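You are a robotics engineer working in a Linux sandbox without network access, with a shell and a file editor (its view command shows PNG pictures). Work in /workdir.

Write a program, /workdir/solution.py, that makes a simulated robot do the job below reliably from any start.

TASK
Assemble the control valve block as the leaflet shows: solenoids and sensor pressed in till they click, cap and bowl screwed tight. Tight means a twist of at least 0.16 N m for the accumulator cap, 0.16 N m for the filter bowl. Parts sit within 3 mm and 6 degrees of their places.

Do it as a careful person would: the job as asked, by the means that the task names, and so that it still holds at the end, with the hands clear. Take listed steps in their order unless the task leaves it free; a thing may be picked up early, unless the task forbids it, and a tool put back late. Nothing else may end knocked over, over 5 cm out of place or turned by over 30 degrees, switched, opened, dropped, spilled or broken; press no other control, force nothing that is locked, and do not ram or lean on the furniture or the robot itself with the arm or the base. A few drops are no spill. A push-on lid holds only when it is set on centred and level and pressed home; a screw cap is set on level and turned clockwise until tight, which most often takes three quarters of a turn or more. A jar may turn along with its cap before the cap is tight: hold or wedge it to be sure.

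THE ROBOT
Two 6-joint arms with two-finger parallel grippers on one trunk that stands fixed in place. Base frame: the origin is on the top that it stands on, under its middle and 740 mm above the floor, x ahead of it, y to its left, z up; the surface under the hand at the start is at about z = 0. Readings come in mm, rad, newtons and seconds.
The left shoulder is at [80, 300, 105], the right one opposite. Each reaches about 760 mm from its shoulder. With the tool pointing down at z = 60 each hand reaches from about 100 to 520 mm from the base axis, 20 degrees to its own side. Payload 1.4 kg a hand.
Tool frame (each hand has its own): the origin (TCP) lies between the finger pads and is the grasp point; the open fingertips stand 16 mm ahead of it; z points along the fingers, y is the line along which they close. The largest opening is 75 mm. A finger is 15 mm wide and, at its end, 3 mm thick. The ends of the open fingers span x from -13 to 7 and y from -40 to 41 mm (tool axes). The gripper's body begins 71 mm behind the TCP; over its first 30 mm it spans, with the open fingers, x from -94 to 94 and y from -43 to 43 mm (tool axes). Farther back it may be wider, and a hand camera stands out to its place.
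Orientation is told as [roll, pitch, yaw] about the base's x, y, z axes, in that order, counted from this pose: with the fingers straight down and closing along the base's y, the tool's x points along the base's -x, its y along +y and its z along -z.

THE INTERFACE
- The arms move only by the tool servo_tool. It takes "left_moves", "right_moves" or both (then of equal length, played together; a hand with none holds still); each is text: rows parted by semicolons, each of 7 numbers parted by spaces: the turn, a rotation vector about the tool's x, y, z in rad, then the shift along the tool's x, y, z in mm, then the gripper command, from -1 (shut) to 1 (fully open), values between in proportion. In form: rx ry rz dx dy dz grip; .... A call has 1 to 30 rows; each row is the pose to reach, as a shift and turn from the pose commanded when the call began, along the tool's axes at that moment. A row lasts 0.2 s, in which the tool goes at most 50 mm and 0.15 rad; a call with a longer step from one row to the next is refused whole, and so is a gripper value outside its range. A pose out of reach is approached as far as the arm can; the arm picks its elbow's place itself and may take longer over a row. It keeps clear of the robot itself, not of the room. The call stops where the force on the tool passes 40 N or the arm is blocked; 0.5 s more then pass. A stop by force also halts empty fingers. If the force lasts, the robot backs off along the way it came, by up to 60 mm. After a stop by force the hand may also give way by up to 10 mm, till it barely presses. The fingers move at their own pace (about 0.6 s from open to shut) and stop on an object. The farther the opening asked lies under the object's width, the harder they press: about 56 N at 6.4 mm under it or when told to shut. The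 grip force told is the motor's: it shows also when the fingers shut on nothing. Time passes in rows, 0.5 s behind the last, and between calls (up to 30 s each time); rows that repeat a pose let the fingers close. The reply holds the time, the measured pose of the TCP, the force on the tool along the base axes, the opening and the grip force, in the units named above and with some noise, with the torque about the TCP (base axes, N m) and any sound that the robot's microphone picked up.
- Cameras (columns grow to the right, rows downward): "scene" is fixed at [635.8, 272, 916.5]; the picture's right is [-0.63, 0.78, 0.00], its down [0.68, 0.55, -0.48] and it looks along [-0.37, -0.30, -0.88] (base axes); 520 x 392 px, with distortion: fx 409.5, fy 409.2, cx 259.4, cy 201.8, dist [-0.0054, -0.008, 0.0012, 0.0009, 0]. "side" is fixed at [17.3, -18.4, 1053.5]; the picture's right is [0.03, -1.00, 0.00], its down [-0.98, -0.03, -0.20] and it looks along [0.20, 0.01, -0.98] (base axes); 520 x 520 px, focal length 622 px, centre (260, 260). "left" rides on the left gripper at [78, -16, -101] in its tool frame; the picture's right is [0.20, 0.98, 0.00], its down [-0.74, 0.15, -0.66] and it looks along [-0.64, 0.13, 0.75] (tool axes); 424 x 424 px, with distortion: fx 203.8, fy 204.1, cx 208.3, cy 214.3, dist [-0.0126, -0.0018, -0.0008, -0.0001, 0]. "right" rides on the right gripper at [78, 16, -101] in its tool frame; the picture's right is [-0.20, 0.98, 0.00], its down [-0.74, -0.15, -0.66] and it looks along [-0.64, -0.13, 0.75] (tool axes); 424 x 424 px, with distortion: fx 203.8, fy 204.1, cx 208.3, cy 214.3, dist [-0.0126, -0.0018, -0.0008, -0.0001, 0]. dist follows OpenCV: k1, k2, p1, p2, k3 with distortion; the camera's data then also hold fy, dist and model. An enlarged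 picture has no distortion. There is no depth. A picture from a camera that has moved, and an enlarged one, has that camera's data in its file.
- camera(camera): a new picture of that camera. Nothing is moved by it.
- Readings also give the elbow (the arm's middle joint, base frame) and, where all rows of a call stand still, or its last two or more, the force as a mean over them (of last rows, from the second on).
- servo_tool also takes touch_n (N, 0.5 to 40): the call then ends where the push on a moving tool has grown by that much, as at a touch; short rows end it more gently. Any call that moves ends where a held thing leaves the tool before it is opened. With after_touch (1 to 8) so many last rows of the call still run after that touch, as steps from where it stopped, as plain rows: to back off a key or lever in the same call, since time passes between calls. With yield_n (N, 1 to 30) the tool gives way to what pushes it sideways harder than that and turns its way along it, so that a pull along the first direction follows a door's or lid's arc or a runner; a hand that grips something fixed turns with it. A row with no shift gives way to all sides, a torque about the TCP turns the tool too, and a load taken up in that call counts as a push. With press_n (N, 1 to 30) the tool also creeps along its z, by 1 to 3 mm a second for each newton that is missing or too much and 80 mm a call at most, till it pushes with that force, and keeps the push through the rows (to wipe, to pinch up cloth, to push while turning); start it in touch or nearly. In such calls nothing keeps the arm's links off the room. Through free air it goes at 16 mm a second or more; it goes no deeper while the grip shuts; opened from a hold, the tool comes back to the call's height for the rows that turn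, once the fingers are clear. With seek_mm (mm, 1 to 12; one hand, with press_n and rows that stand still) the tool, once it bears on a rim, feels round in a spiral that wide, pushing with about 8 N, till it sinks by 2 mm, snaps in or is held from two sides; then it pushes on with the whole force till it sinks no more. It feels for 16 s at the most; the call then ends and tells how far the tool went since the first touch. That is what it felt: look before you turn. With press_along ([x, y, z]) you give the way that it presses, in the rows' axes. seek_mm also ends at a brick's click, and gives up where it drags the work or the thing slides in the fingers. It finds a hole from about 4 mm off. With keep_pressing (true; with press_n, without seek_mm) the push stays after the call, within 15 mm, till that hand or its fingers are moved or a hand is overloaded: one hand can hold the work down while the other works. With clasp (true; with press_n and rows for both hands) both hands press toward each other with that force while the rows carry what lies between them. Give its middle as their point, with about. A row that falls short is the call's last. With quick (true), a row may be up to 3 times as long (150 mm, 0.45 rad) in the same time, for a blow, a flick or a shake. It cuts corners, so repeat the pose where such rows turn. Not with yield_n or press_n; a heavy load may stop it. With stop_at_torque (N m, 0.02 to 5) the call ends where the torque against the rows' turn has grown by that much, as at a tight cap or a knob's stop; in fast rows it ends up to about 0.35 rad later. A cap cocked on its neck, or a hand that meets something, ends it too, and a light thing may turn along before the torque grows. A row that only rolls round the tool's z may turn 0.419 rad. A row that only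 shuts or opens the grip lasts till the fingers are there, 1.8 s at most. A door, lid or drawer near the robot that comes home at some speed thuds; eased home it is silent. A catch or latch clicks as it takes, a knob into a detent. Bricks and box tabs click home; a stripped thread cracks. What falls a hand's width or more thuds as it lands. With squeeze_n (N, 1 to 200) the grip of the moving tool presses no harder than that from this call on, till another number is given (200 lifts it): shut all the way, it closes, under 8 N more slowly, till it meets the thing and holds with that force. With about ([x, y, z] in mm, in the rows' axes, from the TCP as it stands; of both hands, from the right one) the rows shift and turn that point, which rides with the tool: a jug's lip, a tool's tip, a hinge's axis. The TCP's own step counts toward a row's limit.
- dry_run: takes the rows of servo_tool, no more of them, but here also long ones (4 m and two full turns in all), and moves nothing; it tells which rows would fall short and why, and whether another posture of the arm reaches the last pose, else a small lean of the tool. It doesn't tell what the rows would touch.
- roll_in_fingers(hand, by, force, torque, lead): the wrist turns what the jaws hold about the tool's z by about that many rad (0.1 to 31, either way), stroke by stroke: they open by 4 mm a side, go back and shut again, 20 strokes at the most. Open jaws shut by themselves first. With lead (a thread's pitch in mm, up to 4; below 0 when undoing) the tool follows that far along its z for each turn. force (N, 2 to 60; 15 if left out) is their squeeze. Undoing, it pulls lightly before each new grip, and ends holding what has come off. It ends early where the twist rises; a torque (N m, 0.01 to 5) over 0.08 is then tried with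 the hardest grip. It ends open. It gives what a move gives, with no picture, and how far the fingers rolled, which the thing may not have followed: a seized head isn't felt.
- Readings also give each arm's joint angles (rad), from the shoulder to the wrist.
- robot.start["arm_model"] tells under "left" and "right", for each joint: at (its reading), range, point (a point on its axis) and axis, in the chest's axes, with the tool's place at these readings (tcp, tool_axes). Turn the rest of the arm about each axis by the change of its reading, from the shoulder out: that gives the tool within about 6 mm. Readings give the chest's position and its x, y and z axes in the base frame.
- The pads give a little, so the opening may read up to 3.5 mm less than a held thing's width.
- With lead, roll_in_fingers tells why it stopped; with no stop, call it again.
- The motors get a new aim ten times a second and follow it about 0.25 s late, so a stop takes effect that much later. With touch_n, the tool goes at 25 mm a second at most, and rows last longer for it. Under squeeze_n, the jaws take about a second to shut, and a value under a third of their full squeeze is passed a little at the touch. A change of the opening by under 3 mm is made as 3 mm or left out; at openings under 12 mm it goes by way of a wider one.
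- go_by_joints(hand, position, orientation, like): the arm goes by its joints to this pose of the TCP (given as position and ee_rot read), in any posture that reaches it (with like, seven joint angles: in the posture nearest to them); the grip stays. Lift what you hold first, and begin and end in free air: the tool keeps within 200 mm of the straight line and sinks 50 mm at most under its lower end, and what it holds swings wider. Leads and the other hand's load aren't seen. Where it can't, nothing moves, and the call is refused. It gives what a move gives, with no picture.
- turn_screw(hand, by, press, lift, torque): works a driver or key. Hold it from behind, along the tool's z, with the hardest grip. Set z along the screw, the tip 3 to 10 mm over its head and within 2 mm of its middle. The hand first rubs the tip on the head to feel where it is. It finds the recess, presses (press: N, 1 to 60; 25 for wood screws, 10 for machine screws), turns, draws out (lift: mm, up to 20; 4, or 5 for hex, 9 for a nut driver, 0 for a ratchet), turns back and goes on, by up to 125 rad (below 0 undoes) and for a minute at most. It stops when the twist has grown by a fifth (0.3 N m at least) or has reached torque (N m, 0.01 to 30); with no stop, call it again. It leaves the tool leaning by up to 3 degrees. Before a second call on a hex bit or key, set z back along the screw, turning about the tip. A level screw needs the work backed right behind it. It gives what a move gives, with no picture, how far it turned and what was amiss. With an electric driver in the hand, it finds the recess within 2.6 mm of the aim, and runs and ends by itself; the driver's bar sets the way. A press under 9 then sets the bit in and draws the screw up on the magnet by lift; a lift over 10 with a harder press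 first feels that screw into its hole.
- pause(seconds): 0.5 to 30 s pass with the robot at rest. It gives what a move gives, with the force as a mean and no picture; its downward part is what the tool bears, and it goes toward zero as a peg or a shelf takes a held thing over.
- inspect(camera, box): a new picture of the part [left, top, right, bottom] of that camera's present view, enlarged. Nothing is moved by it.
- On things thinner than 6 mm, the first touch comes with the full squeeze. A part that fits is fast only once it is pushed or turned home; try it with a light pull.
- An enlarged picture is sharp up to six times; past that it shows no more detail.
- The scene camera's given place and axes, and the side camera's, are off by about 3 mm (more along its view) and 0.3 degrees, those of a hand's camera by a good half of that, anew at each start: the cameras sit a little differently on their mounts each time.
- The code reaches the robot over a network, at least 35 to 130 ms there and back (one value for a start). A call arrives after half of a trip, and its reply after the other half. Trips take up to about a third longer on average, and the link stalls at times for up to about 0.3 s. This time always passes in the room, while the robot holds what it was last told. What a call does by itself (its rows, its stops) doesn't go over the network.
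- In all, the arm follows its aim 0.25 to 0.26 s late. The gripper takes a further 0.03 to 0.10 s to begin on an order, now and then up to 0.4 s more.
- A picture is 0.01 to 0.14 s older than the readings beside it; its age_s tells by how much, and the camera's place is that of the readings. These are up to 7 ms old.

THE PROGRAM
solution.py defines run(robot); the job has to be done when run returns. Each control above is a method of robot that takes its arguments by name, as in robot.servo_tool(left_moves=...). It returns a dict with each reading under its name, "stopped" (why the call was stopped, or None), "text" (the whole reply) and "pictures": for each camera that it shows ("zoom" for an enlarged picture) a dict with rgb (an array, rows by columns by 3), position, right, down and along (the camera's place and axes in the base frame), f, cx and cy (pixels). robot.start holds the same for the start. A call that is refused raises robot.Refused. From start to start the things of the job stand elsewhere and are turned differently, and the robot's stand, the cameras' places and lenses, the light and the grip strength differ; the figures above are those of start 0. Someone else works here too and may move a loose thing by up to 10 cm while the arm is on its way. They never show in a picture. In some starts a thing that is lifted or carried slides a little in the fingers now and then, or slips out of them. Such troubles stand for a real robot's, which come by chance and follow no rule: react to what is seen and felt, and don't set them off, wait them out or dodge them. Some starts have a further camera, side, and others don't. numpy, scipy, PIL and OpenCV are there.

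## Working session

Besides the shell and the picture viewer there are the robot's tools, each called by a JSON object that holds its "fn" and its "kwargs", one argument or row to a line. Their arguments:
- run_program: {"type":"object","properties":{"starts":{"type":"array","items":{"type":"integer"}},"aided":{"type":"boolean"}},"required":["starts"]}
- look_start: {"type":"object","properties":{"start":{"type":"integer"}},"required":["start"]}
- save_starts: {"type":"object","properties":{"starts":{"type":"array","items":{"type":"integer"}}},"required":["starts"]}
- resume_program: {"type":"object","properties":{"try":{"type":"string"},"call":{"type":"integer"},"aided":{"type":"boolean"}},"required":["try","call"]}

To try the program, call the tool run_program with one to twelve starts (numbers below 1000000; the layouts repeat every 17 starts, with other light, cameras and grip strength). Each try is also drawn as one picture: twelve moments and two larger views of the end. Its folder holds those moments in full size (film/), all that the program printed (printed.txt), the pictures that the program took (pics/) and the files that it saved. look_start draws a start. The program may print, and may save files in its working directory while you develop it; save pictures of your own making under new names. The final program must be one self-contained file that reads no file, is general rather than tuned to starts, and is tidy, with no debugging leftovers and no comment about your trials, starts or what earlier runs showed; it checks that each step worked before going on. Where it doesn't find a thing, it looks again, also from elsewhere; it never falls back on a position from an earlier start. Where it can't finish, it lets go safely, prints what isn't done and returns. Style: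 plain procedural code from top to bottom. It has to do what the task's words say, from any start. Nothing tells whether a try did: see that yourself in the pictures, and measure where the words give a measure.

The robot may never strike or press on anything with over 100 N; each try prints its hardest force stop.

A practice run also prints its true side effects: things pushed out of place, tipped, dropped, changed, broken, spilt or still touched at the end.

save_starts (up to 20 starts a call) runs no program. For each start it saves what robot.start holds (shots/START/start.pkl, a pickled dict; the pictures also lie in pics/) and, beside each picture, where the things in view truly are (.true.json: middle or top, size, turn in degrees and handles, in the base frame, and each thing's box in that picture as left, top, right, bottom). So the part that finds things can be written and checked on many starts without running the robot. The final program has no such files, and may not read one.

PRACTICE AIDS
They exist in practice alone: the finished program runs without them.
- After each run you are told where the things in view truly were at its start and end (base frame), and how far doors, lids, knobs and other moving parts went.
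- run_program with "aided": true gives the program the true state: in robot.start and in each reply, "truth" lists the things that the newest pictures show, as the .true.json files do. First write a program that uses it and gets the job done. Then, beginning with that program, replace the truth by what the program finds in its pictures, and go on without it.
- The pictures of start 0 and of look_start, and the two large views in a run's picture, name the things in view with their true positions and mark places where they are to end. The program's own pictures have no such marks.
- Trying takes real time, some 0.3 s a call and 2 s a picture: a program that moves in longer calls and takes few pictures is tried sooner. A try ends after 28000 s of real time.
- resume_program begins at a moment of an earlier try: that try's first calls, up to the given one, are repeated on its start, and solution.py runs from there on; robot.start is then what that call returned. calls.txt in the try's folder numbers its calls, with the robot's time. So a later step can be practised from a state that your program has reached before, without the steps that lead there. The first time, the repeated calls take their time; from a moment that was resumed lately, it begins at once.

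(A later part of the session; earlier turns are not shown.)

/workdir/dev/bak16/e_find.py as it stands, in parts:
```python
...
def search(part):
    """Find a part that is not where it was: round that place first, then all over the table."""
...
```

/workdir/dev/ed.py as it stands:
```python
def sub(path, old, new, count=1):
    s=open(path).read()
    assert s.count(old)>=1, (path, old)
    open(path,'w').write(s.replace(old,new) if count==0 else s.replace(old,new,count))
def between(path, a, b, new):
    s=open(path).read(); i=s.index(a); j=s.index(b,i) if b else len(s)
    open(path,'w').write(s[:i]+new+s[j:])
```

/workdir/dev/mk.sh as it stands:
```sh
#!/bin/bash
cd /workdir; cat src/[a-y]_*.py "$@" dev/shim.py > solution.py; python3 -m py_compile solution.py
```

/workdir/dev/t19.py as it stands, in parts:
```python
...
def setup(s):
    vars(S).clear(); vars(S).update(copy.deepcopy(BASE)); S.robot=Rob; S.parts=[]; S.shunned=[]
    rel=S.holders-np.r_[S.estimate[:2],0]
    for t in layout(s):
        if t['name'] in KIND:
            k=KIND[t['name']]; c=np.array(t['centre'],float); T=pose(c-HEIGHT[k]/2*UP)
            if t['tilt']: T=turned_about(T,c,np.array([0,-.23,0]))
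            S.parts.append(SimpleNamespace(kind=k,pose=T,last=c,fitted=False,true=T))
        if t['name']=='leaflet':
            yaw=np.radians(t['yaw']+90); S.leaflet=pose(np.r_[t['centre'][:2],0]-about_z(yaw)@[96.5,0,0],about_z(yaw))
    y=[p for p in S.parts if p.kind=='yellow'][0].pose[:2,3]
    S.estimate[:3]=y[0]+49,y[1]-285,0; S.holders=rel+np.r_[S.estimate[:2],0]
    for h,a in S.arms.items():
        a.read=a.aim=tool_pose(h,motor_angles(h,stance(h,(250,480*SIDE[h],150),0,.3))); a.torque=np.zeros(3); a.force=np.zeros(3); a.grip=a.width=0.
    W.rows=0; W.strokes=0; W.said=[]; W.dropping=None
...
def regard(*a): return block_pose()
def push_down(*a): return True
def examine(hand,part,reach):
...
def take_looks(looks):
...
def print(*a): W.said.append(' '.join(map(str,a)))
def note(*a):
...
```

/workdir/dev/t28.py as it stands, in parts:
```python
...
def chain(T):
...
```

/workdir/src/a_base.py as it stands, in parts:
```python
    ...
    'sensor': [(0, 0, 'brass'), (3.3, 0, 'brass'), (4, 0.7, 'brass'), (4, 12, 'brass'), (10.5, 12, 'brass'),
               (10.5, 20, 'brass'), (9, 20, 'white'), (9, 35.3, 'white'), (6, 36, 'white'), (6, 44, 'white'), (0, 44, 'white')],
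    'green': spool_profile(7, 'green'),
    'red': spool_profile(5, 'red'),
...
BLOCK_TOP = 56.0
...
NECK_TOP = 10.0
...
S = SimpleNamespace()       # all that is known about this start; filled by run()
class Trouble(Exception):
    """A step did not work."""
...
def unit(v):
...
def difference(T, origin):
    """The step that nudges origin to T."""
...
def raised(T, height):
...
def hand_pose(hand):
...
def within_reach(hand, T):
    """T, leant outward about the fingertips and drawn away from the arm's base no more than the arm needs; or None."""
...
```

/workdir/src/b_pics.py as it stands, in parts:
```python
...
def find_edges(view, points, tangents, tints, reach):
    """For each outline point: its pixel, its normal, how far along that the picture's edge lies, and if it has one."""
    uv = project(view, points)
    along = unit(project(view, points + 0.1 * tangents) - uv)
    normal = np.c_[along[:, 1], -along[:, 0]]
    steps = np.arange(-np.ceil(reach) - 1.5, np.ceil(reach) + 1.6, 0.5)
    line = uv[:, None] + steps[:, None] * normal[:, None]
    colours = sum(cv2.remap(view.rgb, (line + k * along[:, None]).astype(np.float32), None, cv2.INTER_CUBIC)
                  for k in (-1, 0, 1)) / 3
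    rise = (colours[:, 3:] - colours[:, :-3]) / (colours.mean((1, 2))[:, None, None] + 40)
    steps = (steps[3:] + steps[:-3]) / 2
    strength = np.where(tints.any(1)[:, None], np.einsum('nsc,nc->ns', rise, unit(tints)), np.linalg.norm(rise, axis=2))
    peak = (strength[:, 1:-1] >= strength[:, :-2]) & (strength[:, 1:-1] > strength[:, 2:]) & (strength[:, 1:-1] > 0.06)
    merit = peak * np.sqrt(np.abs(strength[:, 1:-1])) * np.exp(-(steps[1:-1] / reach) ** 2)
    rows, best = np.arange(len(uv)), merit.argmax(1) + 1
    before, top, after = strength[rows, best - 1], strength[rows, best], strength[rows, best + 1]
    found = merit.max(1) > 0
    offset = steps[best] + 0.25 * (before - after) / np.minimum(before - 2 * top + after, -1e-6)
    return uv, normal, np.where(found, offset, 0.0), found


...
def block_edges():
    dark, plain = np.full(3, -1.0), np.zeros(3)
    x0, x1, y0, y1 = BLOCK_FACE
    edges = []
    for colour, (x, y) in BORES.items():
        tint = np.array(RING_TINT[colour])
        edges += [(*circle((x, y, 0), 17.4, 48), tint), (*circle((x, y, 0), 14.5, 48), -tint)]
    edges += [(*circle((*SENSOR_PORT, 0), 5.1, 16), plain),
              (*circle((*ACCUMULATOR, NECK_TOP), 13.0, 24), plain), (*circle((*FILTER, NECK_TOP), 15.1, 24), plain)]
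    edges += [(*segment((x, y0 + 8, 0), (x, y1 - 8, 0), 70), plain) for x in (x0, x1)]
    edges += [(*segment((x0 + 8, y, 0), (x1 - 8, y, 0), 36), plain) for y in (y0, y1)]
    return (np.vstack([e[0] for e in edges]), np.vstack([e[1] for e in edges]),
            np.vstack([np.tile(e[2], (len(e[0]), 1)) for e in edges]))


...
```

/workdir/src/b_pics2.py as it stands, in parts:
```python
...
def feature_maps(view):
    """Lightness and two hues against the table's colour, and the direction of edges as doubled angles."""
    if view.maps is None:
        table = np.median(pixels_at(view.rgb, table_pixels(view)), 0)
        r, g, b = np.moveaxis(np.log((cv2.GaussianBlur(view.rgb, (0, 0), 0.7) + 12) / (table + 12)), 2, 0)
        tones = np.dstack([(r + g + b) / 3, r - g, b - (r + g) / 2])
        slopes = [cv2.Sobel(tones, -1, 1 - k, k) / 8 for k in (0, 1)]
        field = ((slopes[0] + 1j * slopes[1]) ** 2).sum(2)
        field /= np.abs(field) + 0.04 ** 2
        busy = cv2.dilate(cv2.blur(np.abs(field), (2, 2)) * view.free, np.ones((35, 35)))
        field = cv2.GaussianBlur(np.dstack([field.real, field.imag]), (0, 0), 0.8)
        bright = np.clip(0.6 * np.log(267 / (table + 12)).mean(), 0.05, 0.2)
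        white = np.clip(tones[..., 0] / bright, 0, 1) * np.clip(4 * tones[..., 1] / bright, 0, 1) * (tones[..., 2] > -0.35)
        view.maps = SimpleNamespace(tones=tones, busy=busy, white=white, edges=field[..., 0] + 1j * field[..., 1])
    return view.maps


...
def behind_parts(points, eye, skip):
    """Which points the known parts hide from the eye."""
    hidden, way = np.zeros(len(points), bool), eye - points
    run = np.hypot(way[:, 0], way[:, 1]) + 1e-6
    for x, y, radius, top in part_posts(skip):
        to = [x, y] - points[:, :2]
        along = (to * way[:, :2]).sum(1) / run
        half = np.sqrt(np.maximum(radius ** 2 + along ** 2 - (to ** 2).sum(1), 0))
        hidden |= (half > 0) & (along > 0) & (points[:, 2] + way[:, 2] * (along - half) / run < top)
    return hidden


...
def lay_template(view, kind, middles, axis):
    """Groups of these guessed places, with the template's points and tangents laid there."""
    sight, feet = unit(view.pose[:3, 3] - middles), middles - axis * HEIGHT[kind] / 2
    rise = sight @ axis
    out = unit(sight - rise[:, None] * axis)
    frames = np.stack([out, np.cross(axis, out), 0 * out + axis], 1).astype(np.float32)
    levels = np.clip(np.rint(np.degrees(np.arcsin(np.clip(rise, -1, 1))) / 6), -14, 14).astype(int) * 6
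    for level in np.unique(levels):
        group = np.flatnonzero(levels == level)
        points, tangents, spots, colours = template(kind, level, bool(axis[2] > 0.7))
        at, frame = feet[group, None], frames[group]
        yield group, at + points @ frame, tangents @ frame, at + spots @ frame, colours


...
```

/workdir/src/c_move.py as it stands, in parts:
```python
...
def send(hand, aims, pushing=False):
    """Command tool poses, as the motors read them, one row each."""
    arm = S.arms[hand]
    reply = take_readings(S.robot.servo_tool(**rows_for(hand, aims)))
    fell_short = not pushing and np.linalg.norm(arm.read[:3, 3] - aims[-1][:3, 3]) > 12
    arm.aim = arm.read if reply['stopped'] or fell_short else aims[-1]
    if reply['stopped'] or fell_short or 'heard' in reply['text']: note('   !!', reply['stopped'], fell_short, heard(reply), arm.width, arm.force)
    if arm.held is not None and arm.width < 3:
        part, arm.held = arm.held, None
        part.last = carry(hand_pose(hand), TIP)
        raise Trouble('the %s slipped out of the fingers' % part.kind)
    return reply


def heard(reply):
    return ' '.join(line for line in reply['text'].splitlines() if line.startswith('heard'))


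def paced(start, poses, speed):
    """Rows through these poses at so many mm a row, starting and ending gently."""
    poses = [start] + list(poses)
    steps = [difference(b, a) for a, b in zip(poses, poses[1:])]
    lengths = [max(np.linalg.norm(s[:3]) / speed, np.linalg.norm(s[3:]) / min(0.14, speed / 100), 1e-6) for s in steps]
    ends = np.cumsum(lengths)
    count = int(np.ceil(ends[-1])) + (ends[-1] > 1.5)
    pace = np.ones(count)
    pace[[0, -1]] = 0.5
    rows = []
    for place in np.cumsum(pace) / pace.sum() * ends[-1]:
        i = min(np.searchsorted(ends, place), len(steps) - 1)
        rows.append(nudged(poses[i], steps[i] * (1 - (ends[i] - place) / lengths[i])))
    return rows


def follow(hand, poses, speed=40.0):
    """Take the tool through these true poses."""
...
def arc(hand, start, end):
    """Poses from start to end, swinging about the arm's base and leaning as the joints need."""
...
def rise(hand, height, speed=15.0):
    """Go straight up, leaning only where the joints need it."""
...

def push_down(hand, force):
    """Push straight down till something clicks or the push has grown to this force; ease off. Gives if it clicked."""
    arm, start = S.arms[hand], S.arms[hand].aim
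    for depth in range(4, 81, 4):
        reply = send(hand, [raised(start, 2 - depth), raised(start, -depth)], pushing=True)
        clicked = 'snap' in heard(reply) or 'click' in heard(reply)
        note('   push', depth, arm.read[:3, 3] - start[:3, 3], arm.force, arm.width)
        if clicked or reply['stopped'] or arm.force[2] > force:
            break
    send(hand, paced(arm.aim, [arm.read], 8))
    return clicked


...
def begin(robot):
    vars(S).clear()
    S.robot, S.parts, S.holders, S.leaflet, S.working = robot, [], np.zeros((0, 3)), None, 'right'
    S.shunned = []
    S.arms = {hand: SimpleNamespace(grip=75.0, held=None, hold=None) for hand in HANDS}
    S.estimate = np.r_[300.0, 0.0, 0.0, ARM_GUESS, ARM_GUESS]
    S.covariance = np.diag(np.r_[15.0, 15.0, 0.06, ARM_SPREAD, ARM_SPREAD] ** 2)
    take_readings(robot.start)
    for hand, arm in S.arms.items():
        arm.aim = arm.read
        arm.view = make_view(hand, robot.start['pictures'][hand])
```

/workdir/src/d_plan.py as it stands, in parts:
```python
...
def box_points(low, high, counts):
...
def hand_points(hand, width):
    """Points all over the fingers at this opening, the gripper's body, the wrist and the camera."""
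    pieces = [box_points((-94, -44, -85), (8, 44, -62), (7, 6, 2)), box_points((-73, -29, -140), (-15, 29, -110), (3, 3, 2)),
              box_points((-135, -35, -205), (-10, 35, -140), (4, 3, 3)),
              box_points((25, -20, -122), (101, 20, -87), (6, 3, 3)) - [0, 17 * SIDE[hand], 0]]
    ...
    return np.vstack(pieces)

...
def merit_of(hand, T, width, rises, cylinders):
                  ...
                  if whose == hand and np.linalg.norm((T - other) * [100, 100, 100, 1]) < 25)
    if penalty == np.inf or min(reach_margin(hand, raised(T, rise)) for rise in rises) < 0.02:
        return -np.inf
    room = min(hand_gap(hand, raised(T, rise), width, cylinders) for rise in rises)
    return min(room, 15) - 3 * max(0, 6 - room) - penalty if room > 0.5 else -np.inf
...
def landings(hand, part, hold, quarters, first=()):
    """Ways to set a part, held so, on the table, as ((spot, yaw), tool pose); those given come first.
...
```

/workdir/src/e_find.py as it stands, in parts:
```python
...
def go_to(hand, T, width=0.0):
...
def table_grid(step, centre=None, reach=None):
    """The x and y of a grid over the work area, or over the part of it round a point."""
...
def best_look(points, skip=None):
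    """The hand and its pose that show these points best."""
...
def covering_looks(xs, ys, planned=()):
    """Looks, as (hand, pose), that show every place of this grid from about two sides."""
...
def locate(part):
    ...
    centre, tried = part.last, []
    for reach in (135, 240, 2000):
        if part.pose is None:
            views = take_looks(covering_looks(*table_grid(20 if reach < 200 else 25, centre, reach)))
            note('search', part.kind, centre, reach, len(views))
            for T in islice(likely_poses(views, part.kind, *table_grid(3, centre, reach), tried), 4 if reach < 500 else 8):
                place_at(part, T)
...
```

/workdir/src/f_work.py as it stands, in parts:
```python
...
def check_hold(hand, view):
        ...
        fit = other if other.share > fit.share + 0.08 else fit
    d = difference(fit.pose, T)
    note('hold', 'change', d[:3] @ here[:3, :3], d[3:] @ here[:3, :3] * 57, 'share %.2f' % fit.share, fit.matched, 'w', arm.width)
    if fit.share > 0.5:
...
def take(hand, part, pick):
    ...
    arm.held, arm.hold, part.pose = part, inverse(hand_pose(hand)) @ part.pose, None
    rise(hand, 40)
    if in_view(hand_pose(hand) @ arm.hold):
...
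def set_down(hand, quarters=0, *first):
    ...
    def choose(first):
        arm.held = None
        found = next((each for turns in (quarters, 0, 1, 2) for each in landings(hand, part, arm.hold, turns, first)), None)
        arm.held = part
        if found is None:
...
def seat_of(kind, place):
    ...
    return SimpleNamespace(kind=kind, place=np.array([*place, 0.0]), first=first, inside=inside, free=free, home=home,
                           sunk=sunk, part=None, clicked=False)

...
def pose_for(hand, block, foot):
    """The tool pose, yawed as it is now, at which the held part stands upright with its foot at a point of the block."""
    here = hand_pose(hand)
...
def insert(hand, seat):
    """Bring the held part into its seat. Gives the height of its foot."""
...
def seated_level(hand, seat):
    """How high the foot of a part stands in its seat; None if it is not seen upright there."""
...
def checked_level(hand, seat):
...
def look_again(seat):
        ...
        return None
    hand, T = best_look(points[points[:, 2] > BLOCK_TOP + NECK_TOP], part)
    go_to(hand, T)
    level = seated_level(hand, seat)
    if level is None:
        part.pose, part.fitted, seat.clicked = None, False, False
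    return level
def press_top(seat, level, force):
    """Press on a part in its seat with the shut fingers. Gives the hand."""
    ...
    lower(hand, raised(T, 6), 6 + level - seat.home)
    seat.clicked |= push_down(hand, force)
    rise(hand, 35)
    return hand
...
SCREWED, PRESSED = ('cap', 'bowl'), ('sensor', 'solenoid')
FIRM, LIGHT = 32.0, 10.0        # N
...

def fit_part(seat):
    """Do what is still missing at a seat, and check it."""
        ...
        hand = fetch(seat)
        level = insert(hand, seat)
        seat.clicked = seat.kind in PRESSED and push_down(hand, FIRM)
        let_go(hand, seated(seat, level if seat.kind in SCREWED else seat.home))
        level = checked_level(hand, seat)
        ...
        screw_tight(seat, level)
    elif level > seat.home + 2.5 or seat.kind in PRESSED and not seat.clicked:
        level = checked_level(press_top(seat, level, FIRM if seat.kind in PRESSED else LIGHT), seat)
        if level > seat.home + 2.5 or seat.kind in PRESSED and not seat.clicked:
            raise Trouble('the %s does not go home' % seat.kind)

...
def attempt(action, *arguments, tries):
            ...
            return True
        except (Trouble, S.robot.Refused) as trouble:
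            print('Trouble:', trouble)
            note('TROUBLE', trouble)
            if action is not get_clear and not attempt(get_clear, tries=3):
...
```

View /tmp/a.png

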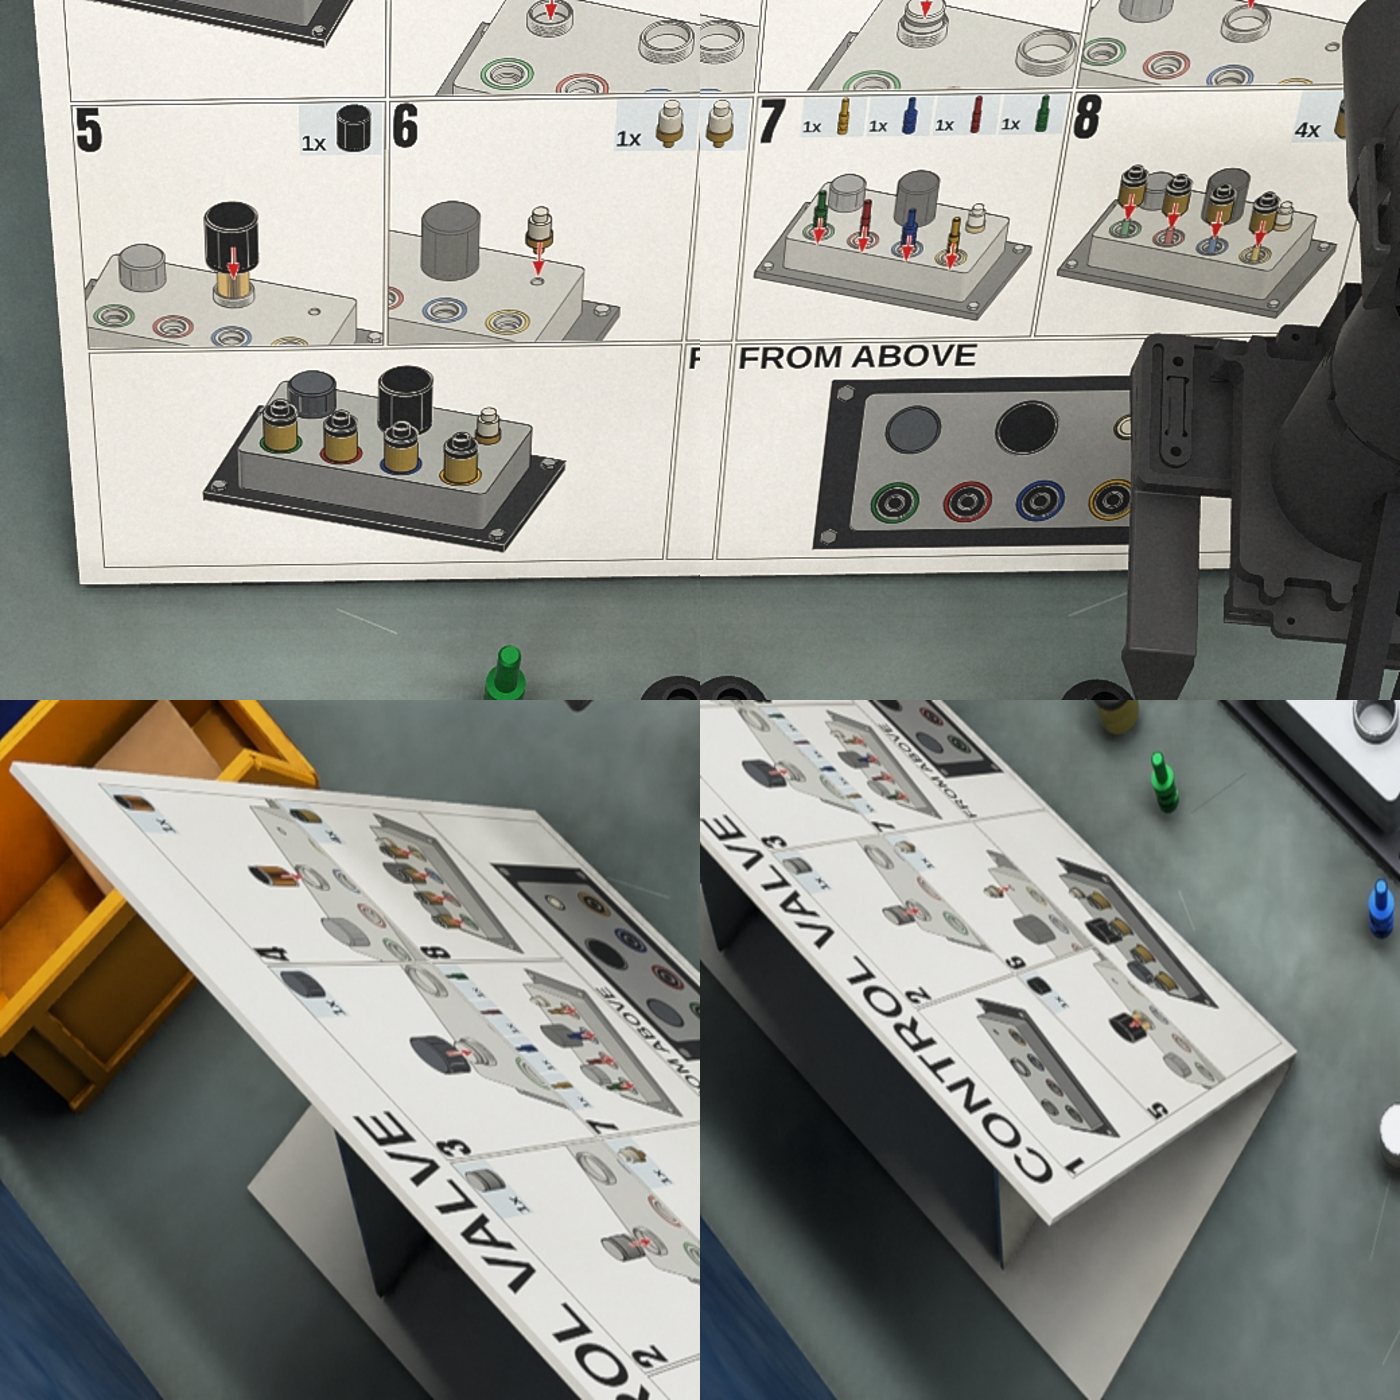

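```bash
cd /workdir && PYTHONPATH=dev python3 - <<'E'
from ed import *
# clicks are noticed in every move
sub('src/c_move.py','''    if reply['stopped'] or fell_short or 'heard' in reply['text']: note('   !!', reply['stopped'], fell_short, heard(reply), arm.width, arm.force)
''','''    S.clicked |= re.search(r'^heard.*(snap|click)', reply['text'], re.MULTILINE) is not None
    if reply['stopped'] or fell_short or 'heard' in reply['text']: note('   !!', reply['stopped'], fell_short, re.findall('heard.*', reply['text']), arm.width, arm.force)
''')
between('src/c_move.py','def heard(reply):','def paced','')
sub('src/c_move.py','''has grown to this force; ease off. Gives if it clicked."""''','''has grown to this force, then ease off."""''')
sub('src/c_move.py','''        clicked = 'snap' in heard(reply) or 'click' in heard(reply)
''','')
sub('src/c_move.py','if clicked or reply','if S.clicked or reply')
sub('src/c_move.py','''    send(hand, paced(arm.aim, [arm.read], 8))
    return clicked
''','''    ease_off(hand)
''')
sub('src/c_move.py','''def push_down(hand, force):''','''def ease_off(hand):
    arm = S.arms[hand]
    send(hand, paced(arm.aim, [arm.read], 8))


def push_down(hand, force):''')
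sub('src/c_move.py','    S.shunned = []\n','    S.shunned, S.clicked = [], False\n')
sub('src/f_work.py','''    send(hand, paced(arm.aim, [arm.read], 8))
    if arm.held is None''','''    ease_off(hand)
    if arm.held is None''')
sub('src/f_work.py','sunk=sunk, part=None, clicked=False)','sunk=sunk, part=None)')
sub('src/f_work.py','part.pose, part.fitted, seat.clicked = None, False, False','part.pose, part.fitted = None, False')
sub('src/f_work.py','    seat.clicked |= push_down(hand, force)\n','    push_down(hand, force)\n')
sub('src/f_work.py','''        level = insert(hand, seat)
        seat.clicked = seat.kind in PRESSED and push_down(hand, FIRM)
''','''        S.clicked = False
        level = insert(hand, seat)
        if seat.kind in PRESSED:
            push_down(hand, FIRM)
''')
sub('src/f_work.py','''    elif level > seat.home + 2.5 or seat.kind in PRESSED and not seat.clicked:
        level = checked_level(press_top(seat, level, FIRM if seat.kind in PRESSED else LIGHT), seat)
        if level > seat.home + 2.5 or seat.kind in PRESSED and not seat.clicked:
            raise''','''    elif not is_home(seat, level):
        hand = press_top(seat, level, FIRM if seat.kind in PRESSED else LIGHT)
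        if not is_home(seat, checked_level(hand, seat)):
            raise''')
sub('src/f_work.py','''def fit_part(seat):''','''def is_home(seat, level):
    return level <= seat.home + 2.5 and (S.clicked or seat.kind not in PRESSED)


def fit_part(seat):''')
sub('src/f_work.py','''    hand, T = best_look(points[points[:, 2] > BLOCK_TOP + NECK_TOP], part)
    go_to(hand, T)
    level = seated_level(hand, seat)
''','''    look = best_look(points[points[:, 2] > BLOCK_TOP + NECK_TOP], part)
    if look is None:
        raise Trouble('the place of the %s cannot be seen' % seat.kind)
    go_to(*look)
    level = seated_level(look[0], seat)
''')
sub('src/f_work.py','''    d = difference(fit.pose, T)
    note('hold', 'change', d[:3] @ here[:3, :3], d[3:] @ here[:3, :3] * 57,''','''    note('hold', 'change', difference(fit.pose, T)[:3] @ here[:3, :3], difference(fit.pose, T)[3:] @ here[:3, :3] * 57,''')
sub('src/f_work.py','except (Trouble, S.robot.Refused) as trouble:','except Exception as trouble:')
sub('src/f_work.py',"            note('TROUBLE', trouble)","            note('TROUBLE', trouble, '' if isinstance(trouble, Trouble) else _tb.format_exc())")
E
grep -n "within_reach" src/*.py; grep -h "heard" runs/02[03]*/notes.txt | sed 's/.*heard/heard/' | awk '{print $1,$2}' | sort | uniq -c; grep -h "turn " runs/02[03]*/notes.txt | sed 's/.*\] \([-0-9.]*\) \[.*/\1/' | sort -n | tail -3; grep -n -B6 "TROUBLE" runs/023_start48/notes.txt | cut -c1-170; grep -A6 "TROUBLE" runs/023_start48/notes.txt | cut -c1-170
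```

```text
src/a_base.py:276:def within_reach(hand, T):
src/c_move.py:92:        poses.append(within_reach(hand, pose(tip - R @ TIP, R)))
src/c_move.py:105:    poses = [within_reach(hand, raised(here, h)) for h in np.linspace(0, height, int(height / 10) + 2)[1:]]
src/d_plan.py:68:    stops = [start] + [within_reach(hand, T) for T in ends[0] + ends[1][::-1]] + [end]
src/d_plan.py:94:    poses = [within_reach(hand, T) for T in swung + [stance(hand, arm_base(hand) + [220, 0, 50], 0, 0.3)]]
src/d_plan.py:288:    return within_reach(hand, raised(pick, max(top_of(part) + 25, 70) - carry(pick, TIP)[2]))
src/e_find.py:10:    return within_reach(hand, stance(hand, tip, yaw, lean))
src/e_find.py:116:        follow(hand, arc(hand, hand_pose(hand), within_reach(hand, raised(hand_pose(hand), 40))))
src/f_work.py:284:    go_to(hand, within_reach(hand, raised(over, 18)), width + 12)
src/f_work.py:285:    settle(hand, within_reach(hand, raised(over, 6)), 1.5)
     70 heard: snap
0.76
0.76
0.79
42-98 shift cap merit 0.48 [0. 0. 0.]
43-99 measure cap moved [-0.87  0.76  2.02] at [429.13  74.93  16.02] [-0.  0.  1.] share 0.90 181
44-100 ===== cap left [0.55 0.58 1.45 0.86 1.57 0.  ] []
45-102 shift cap merit 0.01 [0. 0. 0.]
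46-103 measure cap moved [ 2.84 -1.57  0.09] at [431.97  73.36  16.11] [-0.  0.  1.] share 0.03 5
47-103    other [439.21  68.93   5.05] [-0.01 -0.02  1.  ] share 0.03 6
48:103 TROUBLE the cap is not where it was
103 TROUBLE the cap is not where it was
116 search cap [429.13  74.93  16.02] 135 5
116    candidate cap merit 0.55 [460.    14.29  14.  ] [0. 0. 1.]
119 shift cap merit 0.49 [-1.5 -1.5  0. ]
120 measure cap moved [-1.4   0.89  1.4 ] at [457.1   13.68  15.4 ] [-0.  0.  1.] share 0.95 184
121 ===== cap left [ 0.62  0.7   1.27  0.8   1.52 -0.15] []
123 shift cap merit 0.50 [ 0.  -1.5  0. ]
```

```bash
cd /workdir && PYTHONPATH=dev python3 - <<'E'
from ed import *
sub('src/e_find.py',"follow(hand, arc(hand, hand_pose(hand), within_reach(hand, raised(hand_pose(hand), 40))))","rise(hand, 40)")
E
cat > dev/final.py <<'E'
"""writes the tidy file to the given path and lints it"""
import re,glob,sys,ast,collections
text=''.join(open(f).read() for f in sorted(glob.glob('/workdir/src/[a-y]_*.py')))
lines=[l for l in text.split('\n') if not re.match(r'\s*(note\(|if .*: note\(|checkpoint\(\))',l)]
text='\n'.join(lines); open(sys.argv[1],'w').write(text)
tree=ast.parse(text)
for i,l in enumerate(lines):
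    if len(l)>120: print('long',i+1,len(l),l.strip()[:70])
    if l!=l.rstrip(): print('trailing',i+1)
loads=collections.Counter(n.id for n in ast.walk(tree) if isinstance(n,ast.Name) and isinstance(n.ctx,ast.Load))
top=set()
for n in tree.body:
    if isinstance(n,(ast.FunctionDef,ast.ClassDef)): top.add(n.name)
    elif isinstance(n,(ast.Import,ast.ImportFrom)): top|={a.asname or a.name for a in n.names}
    elif isinstance(n,ast.Assign): top|={m.id for t in n.targets for m in ast.walk(t) if isinstance(m,ast.Name)}
print('unused top:',sorted(t for t in top if not loads[t]))
import builtins
for f in tree.body:
    if isinstance(f,ast.FunctionDef):
        st={n.id for n in ast.walk(f) if isinstance(n,ast.Name) and isinstance(n.ctx,ast.Store)}|{a.arg for n in ast.walk(f) if isinstance(n,ast.arguments) for a in n.args+([n.vararg] if n.vararg else [])}|{n.name for n in ast.walk(f) if isinstance(n,(ast.FunctionDef,ast.ExceptHandler)) and n is not f and n.name}
        ld={n.id for n in ast.walk(f) if isinstance(n,ast.Name) and isinstance(n.ctx,ast.Load)}
        if st-ld-{'_'}: print('unused local',f.name,st-ld-{'_'})
        if ld-st-top-set(dir(builtins)): print('undefined',f.name,ld-st-top-set(dir(builtins)))
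        if st&top: print('shadows',f.name,st&top)
attrs_s={n.attr for n in ast.walk(tree) if isinstance(n,ast.Attribute) and isinstance(n.ctx,ast.Store)}|{k.arg for n in ast.walk(tree) if isinstance(n,ast.Call) and getattr(n.func,'id','')=='SimpleNamespace' for k in n.keywords}
attrs_l={n.attr for n in ast.walk(tree) if isinstance(n,ast.Attribute) and isinstance(n.ctx,ast.Load)}
print('unused attrs',attrs_s-attrs_l, len(lines),'lines')
E
python3 dev/final.py /tmp/final.py
```

```text
long 37 128 (10.5, 20, 'brass'), (9, 20, 'white'), (9, 35.3, 'white'), (6, 36, 'wh
long 616 123 white = np.clip(tones[..., 0] / bright, 0, 1) * np.clip(4 * tones[...,
long 992 125 pieces = [box_points((-94, -44, -85), (8, 44, -62), (7, 6, 2)), box_po
long 1521 123 for T in islice(likely_poses(views, part.kind, *table_grid(3, centre, 
long 1611 124 found = next((each for turns in (quarters, 0, 1, 2) for each in landin
long 1654 121 """The tool pose, yawed as it is now, at which the held part stands up
unused top: []
shadows find_edges {'rise'}
unused local block_edges {'dark'}
unused local search_rings {'merit'}
unused local sight_block {'eye', 'T'}
shadows behind_parts {'run'}
shadows lay_template {'rise'}
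shadows merit_of {'rise'}
undefined attempt {'tries'}
unused attrs {None} 1907 lines
```

```bash
cd /workdir && PYTHONPATH=dev python3 - <<'E'
from ed import *
sub('src/a_base.py',"""(9, 35.3, 'white'), (6, 36, 'white'), (6, 44, 'white'), (0, 44, 'white')],""","""(9, 35.3, 'white'), (6, 36, 'white'), (6, 44, 'white'),
               (0, 44, 'white')],""")
sub('src/b_pics2.py',"""        white = np.clip(tones[..., 0] / bright, 0, 1) * np.clip(4 * tones[..., 1] / bright, 0, 1) * (tones[..., 2] > -0.35)
""","""        white = np.clip(tones[..., 0] / bright, 0, 1) * np.clip(4 * tones[..., 1] / bright, 0, 1)
        white *= tones[..., 2] > -0.35
""")
sub('src/d_plan.py',"""    pieces = [box_points((-94, -44, -85), (8, 44, -62), (7, 6, 2)), box_points((-73, -29, -140), (-15, 29, -110), (3, 3, 2)),
""","""    pieces = [box_points((-94, -44, -85), (8, 44, -62), (7, 6, 2)),
              box_points((-73, -29, -140), (-15, 29, -110), (3, 3, 2)),
""")
sub('src/e_find.py',"""    for reach in (135, 240, 2000):
        if part.pose is None:
            views = take_looks(covering_looks(*table_grid(20 if reach < 200 else 25, centre, reach)))
""","""    for reach, step, guesses in ((135, 20, 4), (240, 25, 4), (2000, 25, 8)):
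        if part.pose is None:
            views = take_looks(covering_looks(*table_grid(step, centre, reach)))
""")
sub('src/e_find.py',"tried), 4 if reach < 500 else 8):","tried), guesses):")
sub('src/f_work.py',"""        found = next((each for turns in (quarters, 0, 1, 2) for each in landings(hand, part, arm.hold, turns, first)), None)
""","""        found = next(chain(*[landings(hand, part, arm.hold, turns, first) for turns in (quarters, 0, 1, 2)]), None)
""")
sub('src/f_work.py','"""The tool pose, yawed as it is now, at which the held part stands upright with its foot at a point of the block."""','"""The tool pose, yawed as it is now, that stands the held part upright with its foot at a point of the block."""')
sub('src/b_pics.py',"    dark, plain = np.full(3, -1.0), np.zeros(3)\n","    plain = np.zeros(3)\n")
sub('src/b_pics.py',"    rise = (colours[:, 3:]","    jump = (colours[:, 3:]")
sub('src/b_pics.py',"np.einsum('nsc,nc->ns', rise, unit(tints)), np.linalg.norm(rise, axis=2))","np.einsum('nsc,nc->ns', jump, unit(tints)), np.linalg.norm(jump, axis=2))")
sub('src/b_pics2.py',"    run = np.hypot(way[:, 0]","    length = np.hypot(way[:, 0]")
sub('src/b_pics2.py',".sum(1) / run\n",".sum(1) / length\n")
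sub('src/b_pics2.py',"(along - half) / run <","(along - half) / length <")
sub('src/b_pics2.py',"""    rise = sight @ axis
    out = unit(sight - rise[:, None] * axis)""","""    sine = sight @ axis
    out = unit(sight - sine[:, None] * axis)""")
sub('src/b_pics2.py',"np.clip(rise, -1, 1)","np.clip(sine, -1, 1)")
sub('src/d_plan.py',"raised(T, rise)) for rise in rises","raised(T, h)) for h in rises")
sub('src/d_plan.py',"raised(T, rise), width, cylinders) for rise in rises","raised(T, h), width, cylinders) for h in rises")
E
python3 dev/final.py /tmp/final.py; wc /tmp/final.py; sed -n 1,12p /tmp/final.py; grep -n "" /tmp/final.py | sed -n '280,300p'; cd dev; python3 t19.py 0 9 0.2 0.25 2 > /tmp/a.txt 2>&1 & cd /workdir/dev; python3 t19.py 9 17 0.2 0.25 2 > /tmp/b.txt 2>&1; wait; cut -c1-420 /tmp/a.txt /tmp/b.txt
```

```text
unused top: ['run']
unused local search_rings {'merit'}
unused local sight_block {'eye', 'T'}
undefined attempt {'tries'}
unused attrs {None} 1910 lines
 1909 12005 88215 /tmp/final.py
"""Assemble the control valve block as its leaflet shows.

Lengths are mm and angles rad. A pose is a 4 x 4 matrix in the base frame. The hand cameras
find everything; the block is also their target for calibrating the arms.
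"""
import re
from functools import lru_cache
from itertools import chain, islice, product
from types import SimpleNamespace

import cv2
import numpy as np
280:    out = (tip - arm_base(hand)) * [1, 1, 0]
281:    near = max(0.0, 170 - np.linalg.norm(out))
282:    lean, away = 0.0, 0.0
283:    while lean < 1 and away < 100:
284:        leant = shifted(turned_about(T, tip, lean * np.cross(unit(out), UP)), (away + 2 * near * lean) * unit(out))
285:        if reach_margin(hand, leant) < 0:
286:            lean += 0.02
287:        elif np.linalg.norm(out) < 260 and upper_arm_gap(hand, leant, hand_points(hand, 40)) < 7:
288:            away += 4
289:        else:
290:            return leant
291:    return None
292:
293:
294:# ---------------------------------------------------------------- pictures
295:
296:# A finger's corners in the tool frame; y counts outward from its pad.
297:FINGER = np.array([(7, 0, 17), (7, 3.5, 17), (-5, 0, 17), (-5, 3.5, 17), (7, 7.5, -6), (-25, 7.5, -6), (-25, 0, -6),
298:                   (8, 27, -52), (8, 2, -52), (-66, 2, -52), (-66, 27, -52), (8, 27, -68), (8, 2, -68)], float)
299:PALM = np.array([(x, y, z) for x in (-94, 8) for y in (-44, 44) for z in (-60, -140)], float)
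300:
0 left 5 rows 3820 10s drop bowl [418.69 -19.19] | shift bowl 0 | Trouble: the sensor does not go home | FAILED sensor at [ 340. -132.   66.] | drop red [414.86   6.3 ] | shift red 1 | shift red 0 | Trouble: the solenoid does not go home | FAILED solenoid at [278.   31.   76.5] | Trouble: the solenoid does not go home | FAILED solenoid at [278.  -23.   76.5] | drop solenoid [ 156.62 -126.08] | shift solenoid 1 | shif
1 left 5 rows 4181 13s Trouble: the sensor does not go home | FAILED sensor at [ 340. -132.   66.] | drop green [215.89  20.79] | shift green 0 | drop blue [ 206.   -110.29] | shift blue 0 | drop solenoid [185.64   0.08] | shift solenoid 1 | shift solenoid 0 | Trouble: the solenoid does not go home | FAILED solenoid at [278.   31.   76.5] | drop solenoid [166.31 -23.6 ] | shift solenoid 1 | shift solenoid 0 | Trouble
2 left 5 rows 2523 5s Trouble: the sensor does not go home | FAILED sensor at [340. -32.  66.] | Trouble: the solenoid does not go home | FAILED solenoid at [278.  131.   76.5] | Trouble: the solenoid does not go home | FAILED solenoid at [278.   77.   76.5] | Trouble: the solenoid does not go home | FAILED solenoid at [278.   23.   76.5] | Trouble: the solenoid does not go home | FAILED solenoid at [278.  -31.   76.
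3 left 6 rows 2491 6s Trouble: the sensor does not go home | FAILED sensor at [340.  68.  66.] | drop red [211.48 209.03] | Trouble: the red cannot be reached | FAILED red at [211.48 209.03   5.  ] | Trouble: the solenoid does not go home | FAILED solenoid at [278.  231.   76.5] | Trouble: the solenoid does not go home | FAILED solenoid at [278.  177.   76.5] | Trouble: the solenoid does not go home | FAILED solenoid
4 left 6 rows 3417 9s drop cap [421.59  11.32] | shift cap 1 | shift cap 0 | drop cartridge [426.53 -99.33] | Trouble: the cartridge cannot be reached | FAILED cartridge at [426.53 -99.33  14.  ] | Trouble: the sensor does not go home | FAILED sensor at [ 340. -132.   66.] | drop yellow [ 206.33 -125.42] | shift yellow 1 | shift yellow 0 | Trouble: the solenoid does not go home | FAILED solenoid at [278.   31.   76.5
5 left 5 rows 3190 8s drop piston [407.38  48.04] | shift piston 1 | shift piston 0 | Trouble: the sensor does not go home | FAILED sensor at [340. -32.  66.] | drop blue [165.46   4.72] | shift blue 0 | Trouble: the solenoid does not go home | FAILED solenoid at [278.  131.   76.5] | Trouble: the solenoid does not go home | FAILED solenoid at [278.   77.   76.5] | Trouble: the solenoid does not go home | FAILED sole
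6 left 6 rows 4201 14s drop cartridge [ 428.  -148.7] | shift cartridge 1 | shift cartridge 0 | Trouble: the sensor does not go home | FAILED sensor at [ 290. -182.   66.] | drop green [162.43 -43.41] | Trouble: the green cannot be reached | FAILED green at [162.43 -43.41   7.  ] | drop red [263.13  66.78] | shift red 0 | Trouble: the solenoid does not go home | FAILED solenoid at [228.  -19.   76.5] | Trouble: the s
7 left 5 rows 2866 6s Trouble: the sensor does not go home | FAILED sensor at [ 340. -132.   66.] | drop blue [ 148.67 -149.96] | shift blue 1 | shift blue 0 | Trouble: the solenoid does not go home | FAILED solenoid at [278.   31.   76.5] | Trouble: the solenoid does not go home | FAILED solenoid at [278.  -23.   76.5] | Trouble: the solenoid does not go home | FAILED solenoid at [278.  -77.   76.5] | Trouble: the s
8 left 5 rows 3253 9s drop sensor [403.69 -34.83] | Trouble: the sensor cannot be reached | FAILED sensor at [403.69 -34.83  10.5 ] | drop yellow [ 170.09 -140.84] | shift yellow 1 | shift yellow 0 | drop solenoid [193.51 -14.47] | shift solenoid 1 | shift solenoid 0 | Trouble: the solenoid does not go home | FAILED solenoid at [278.   31.   76.5] | Trouble: the solenoid does not go home | FAILED solenoid at [278.  -
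9 left 5 rows 3427 9s drop cap [423.61 186.54] | shift cap 1 | shift cap 0 | Trouble: the sensor does not go home | FAILED sensor at [340. -32.  66.] | drop solenoid [210.31  66.42] | shift solenoid 0 | Trouble: the solenoid does not go home | FAILED solenoid at [278.  131.   76.5] | drop solenoid [331.67 217.65] | shift solenoid 0 | Trouble: the solenoid does not go home | FAILED solenoid at [278.   77.   76.5] | Tr
10 left 5 rows 3655 11s Trouble: the sensor does not go home | FAILED sensor at [ 340. -232.   66.] | drop red [ 197.39 -142.22] | shift red 1 | shift red 0 | drop blue [ 191.18 -143.98] | shift blue 1 | shift blue 0 | drop yellow [ 201.05 -339.89] | shift yellow 0 | Trouble: the solenoid does not go home | FAILED solenoid at [278.  -69.   76.5] | Trouble: the solenoid does not go home | FAILED solenoid at [ 278.  -1
11 left 5 rows 2887 6s drop sensor [327.36  90.68] | shift sensor 0 | Trouble: the sensor does not go home | FAILED sensor at [340. 168.  66.] | drop solenoid [168.01 307.74] | shift solenoid 0 | Trouble: the solenoid does not go home | FAILED solenoid at [278.  331.   76.5] | Trouble: the solenoid does not go home | FAILED solenoid at [278.  277.   76.5] | Trouble: the solenoid does not go home | FAILED solenoid at 
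12 left 5 rows 3256 7s Trouble: the sensor does not go home | FAILED sensor at [ 340. -232.   66.] | drop yellow [ 204.41 -345.43] | shift yellow 0 | drop solenoid [175.99 -89.63] | shift solenoid 1 | shift solenoid 0 | Trouble: the solenoid does not go home | FAILED solenoid at [278.  -69.   76.5] | Trouble: the solenoid does not go home | FAILED solenoid at [ 278.  -123.    76.5] | Trouble: the solenoid does not go
13 left 6 rows 2808 7s drop bowl [452.39 -76.29] | Trouble: the bowl cannot be reached | FAILED bowl at [452.39 -76.29  22.5 ] | Trouble: the sensor does not go home | FAILED sensor at [ 340. -132.   66.] | drop red [202.31  -0.66] | shift red 0 | drop solenoid [183.16  34.52] | shift solenoid 0 | Trouble: the solenoid does not go home | FAILED solenoid at [278.   31.   76.5] | Trouble: the solenoid does not go home 
14 left 5 rows 3195 8s drop cartridge [422.44 -83.17] | shift cartridge 0 | Trouble: the sensor does not go home | FAILED sensor at [ 340. -132.   66.] | Trouble: the solenoid does not go home | FAILED solenoid at [278.   31.   76.5] | drop solenoid [132.65 -38.84] | shift solenoid 0 | Trouble: the solenoid does not go home | FAILED solenoid at [278.  -23.   76.5] | Trouble: the solenoid does not go home | FAILED sol
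15 left 6 rows 4275 13s drop piston [349.01 235.08] | shift piston 0 | drop cap [347.09 215.32] | shift cap 0 | Trouble: the sensor does not go home | FAILED sensor at [340. -32.  66.] | drop green [248.72 200.12] | Trouble: the green cannot be reached | FAILED green at [248.72 200.12   7.  ] | drop red [194.54  29.98] | shift red 1 | shift red 0 | drop blue [159.44  -0.75] | shift blue 1 | shift blue 0 | drop soleno
16 left 5 rows 2847 7s Trouble: the sensor does not go home | FAILED sensor at [340.  68.  66.] | drop solenoid [421.69 188.97] | shift solenoid 1 | shift solenoid 0 | Trouble: the solenoid does not go home | FAILED solenoid at [278.  231.   76.5] | Trouble: the solenoid does not go home | FAILED solenoid at [278.  177.   76.5] | Trouble: the solenoid does not go home | FAILED solenoid at [278.  123.   76.5] | Troubl
```

```bash
cd /workdir && PYTHONPATH=dev python3 - <<'E'
from ed import *
sub('dev/t19.py','def push_down(*a): return True','def push_down(*a): S.clicked=True')
sub('dev/t19.py','S.shunned=[]','S.shunned=[]; S.clicked=False')
E
cd dev; python3 t19.py 0 9 0.2 0.25 2 > /tmp/a.txt 2>&1 & cd /workdir/dev; python3 t19.py 9 17 0.2 0.25 2 > /tmp/b.txt 2>&1; wait; cat /tmp/a.txt /tmp/b.txt | tr '|' '\n' | grep -c "drop"; cat /tmp/a.txt /tmp/b.txt | tr '|' '\n' | grep "FAILED\|Trouble\|LIMIT\|LONG" | cut -c1-100; cd ..; dev/mk.sh
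```

```text
45
 Trouble: the red cannot be reached 
 FAILED red at [211.48 209.03   5.  ]
 Trouble: the cartridge cannot be reached 
 FAILED cartridge at [426.53 -99.33  14.  ] 
 Trouble: the green cannot be reached 
 FAILED green at [162.43 -43.41   7.  ] 
 Trouble: the sensor cannot be reached 
 FAILED sensor at [403.69 -34.83  10.5 ] 
 Trouble: the bowl cannot be reached 
 FAILED bowl at [452.39 -76.29  22.5 ] 
 Trouble: the green cannot be reached 
 FAILED green at [248.72 200.12   7.  ] 
```

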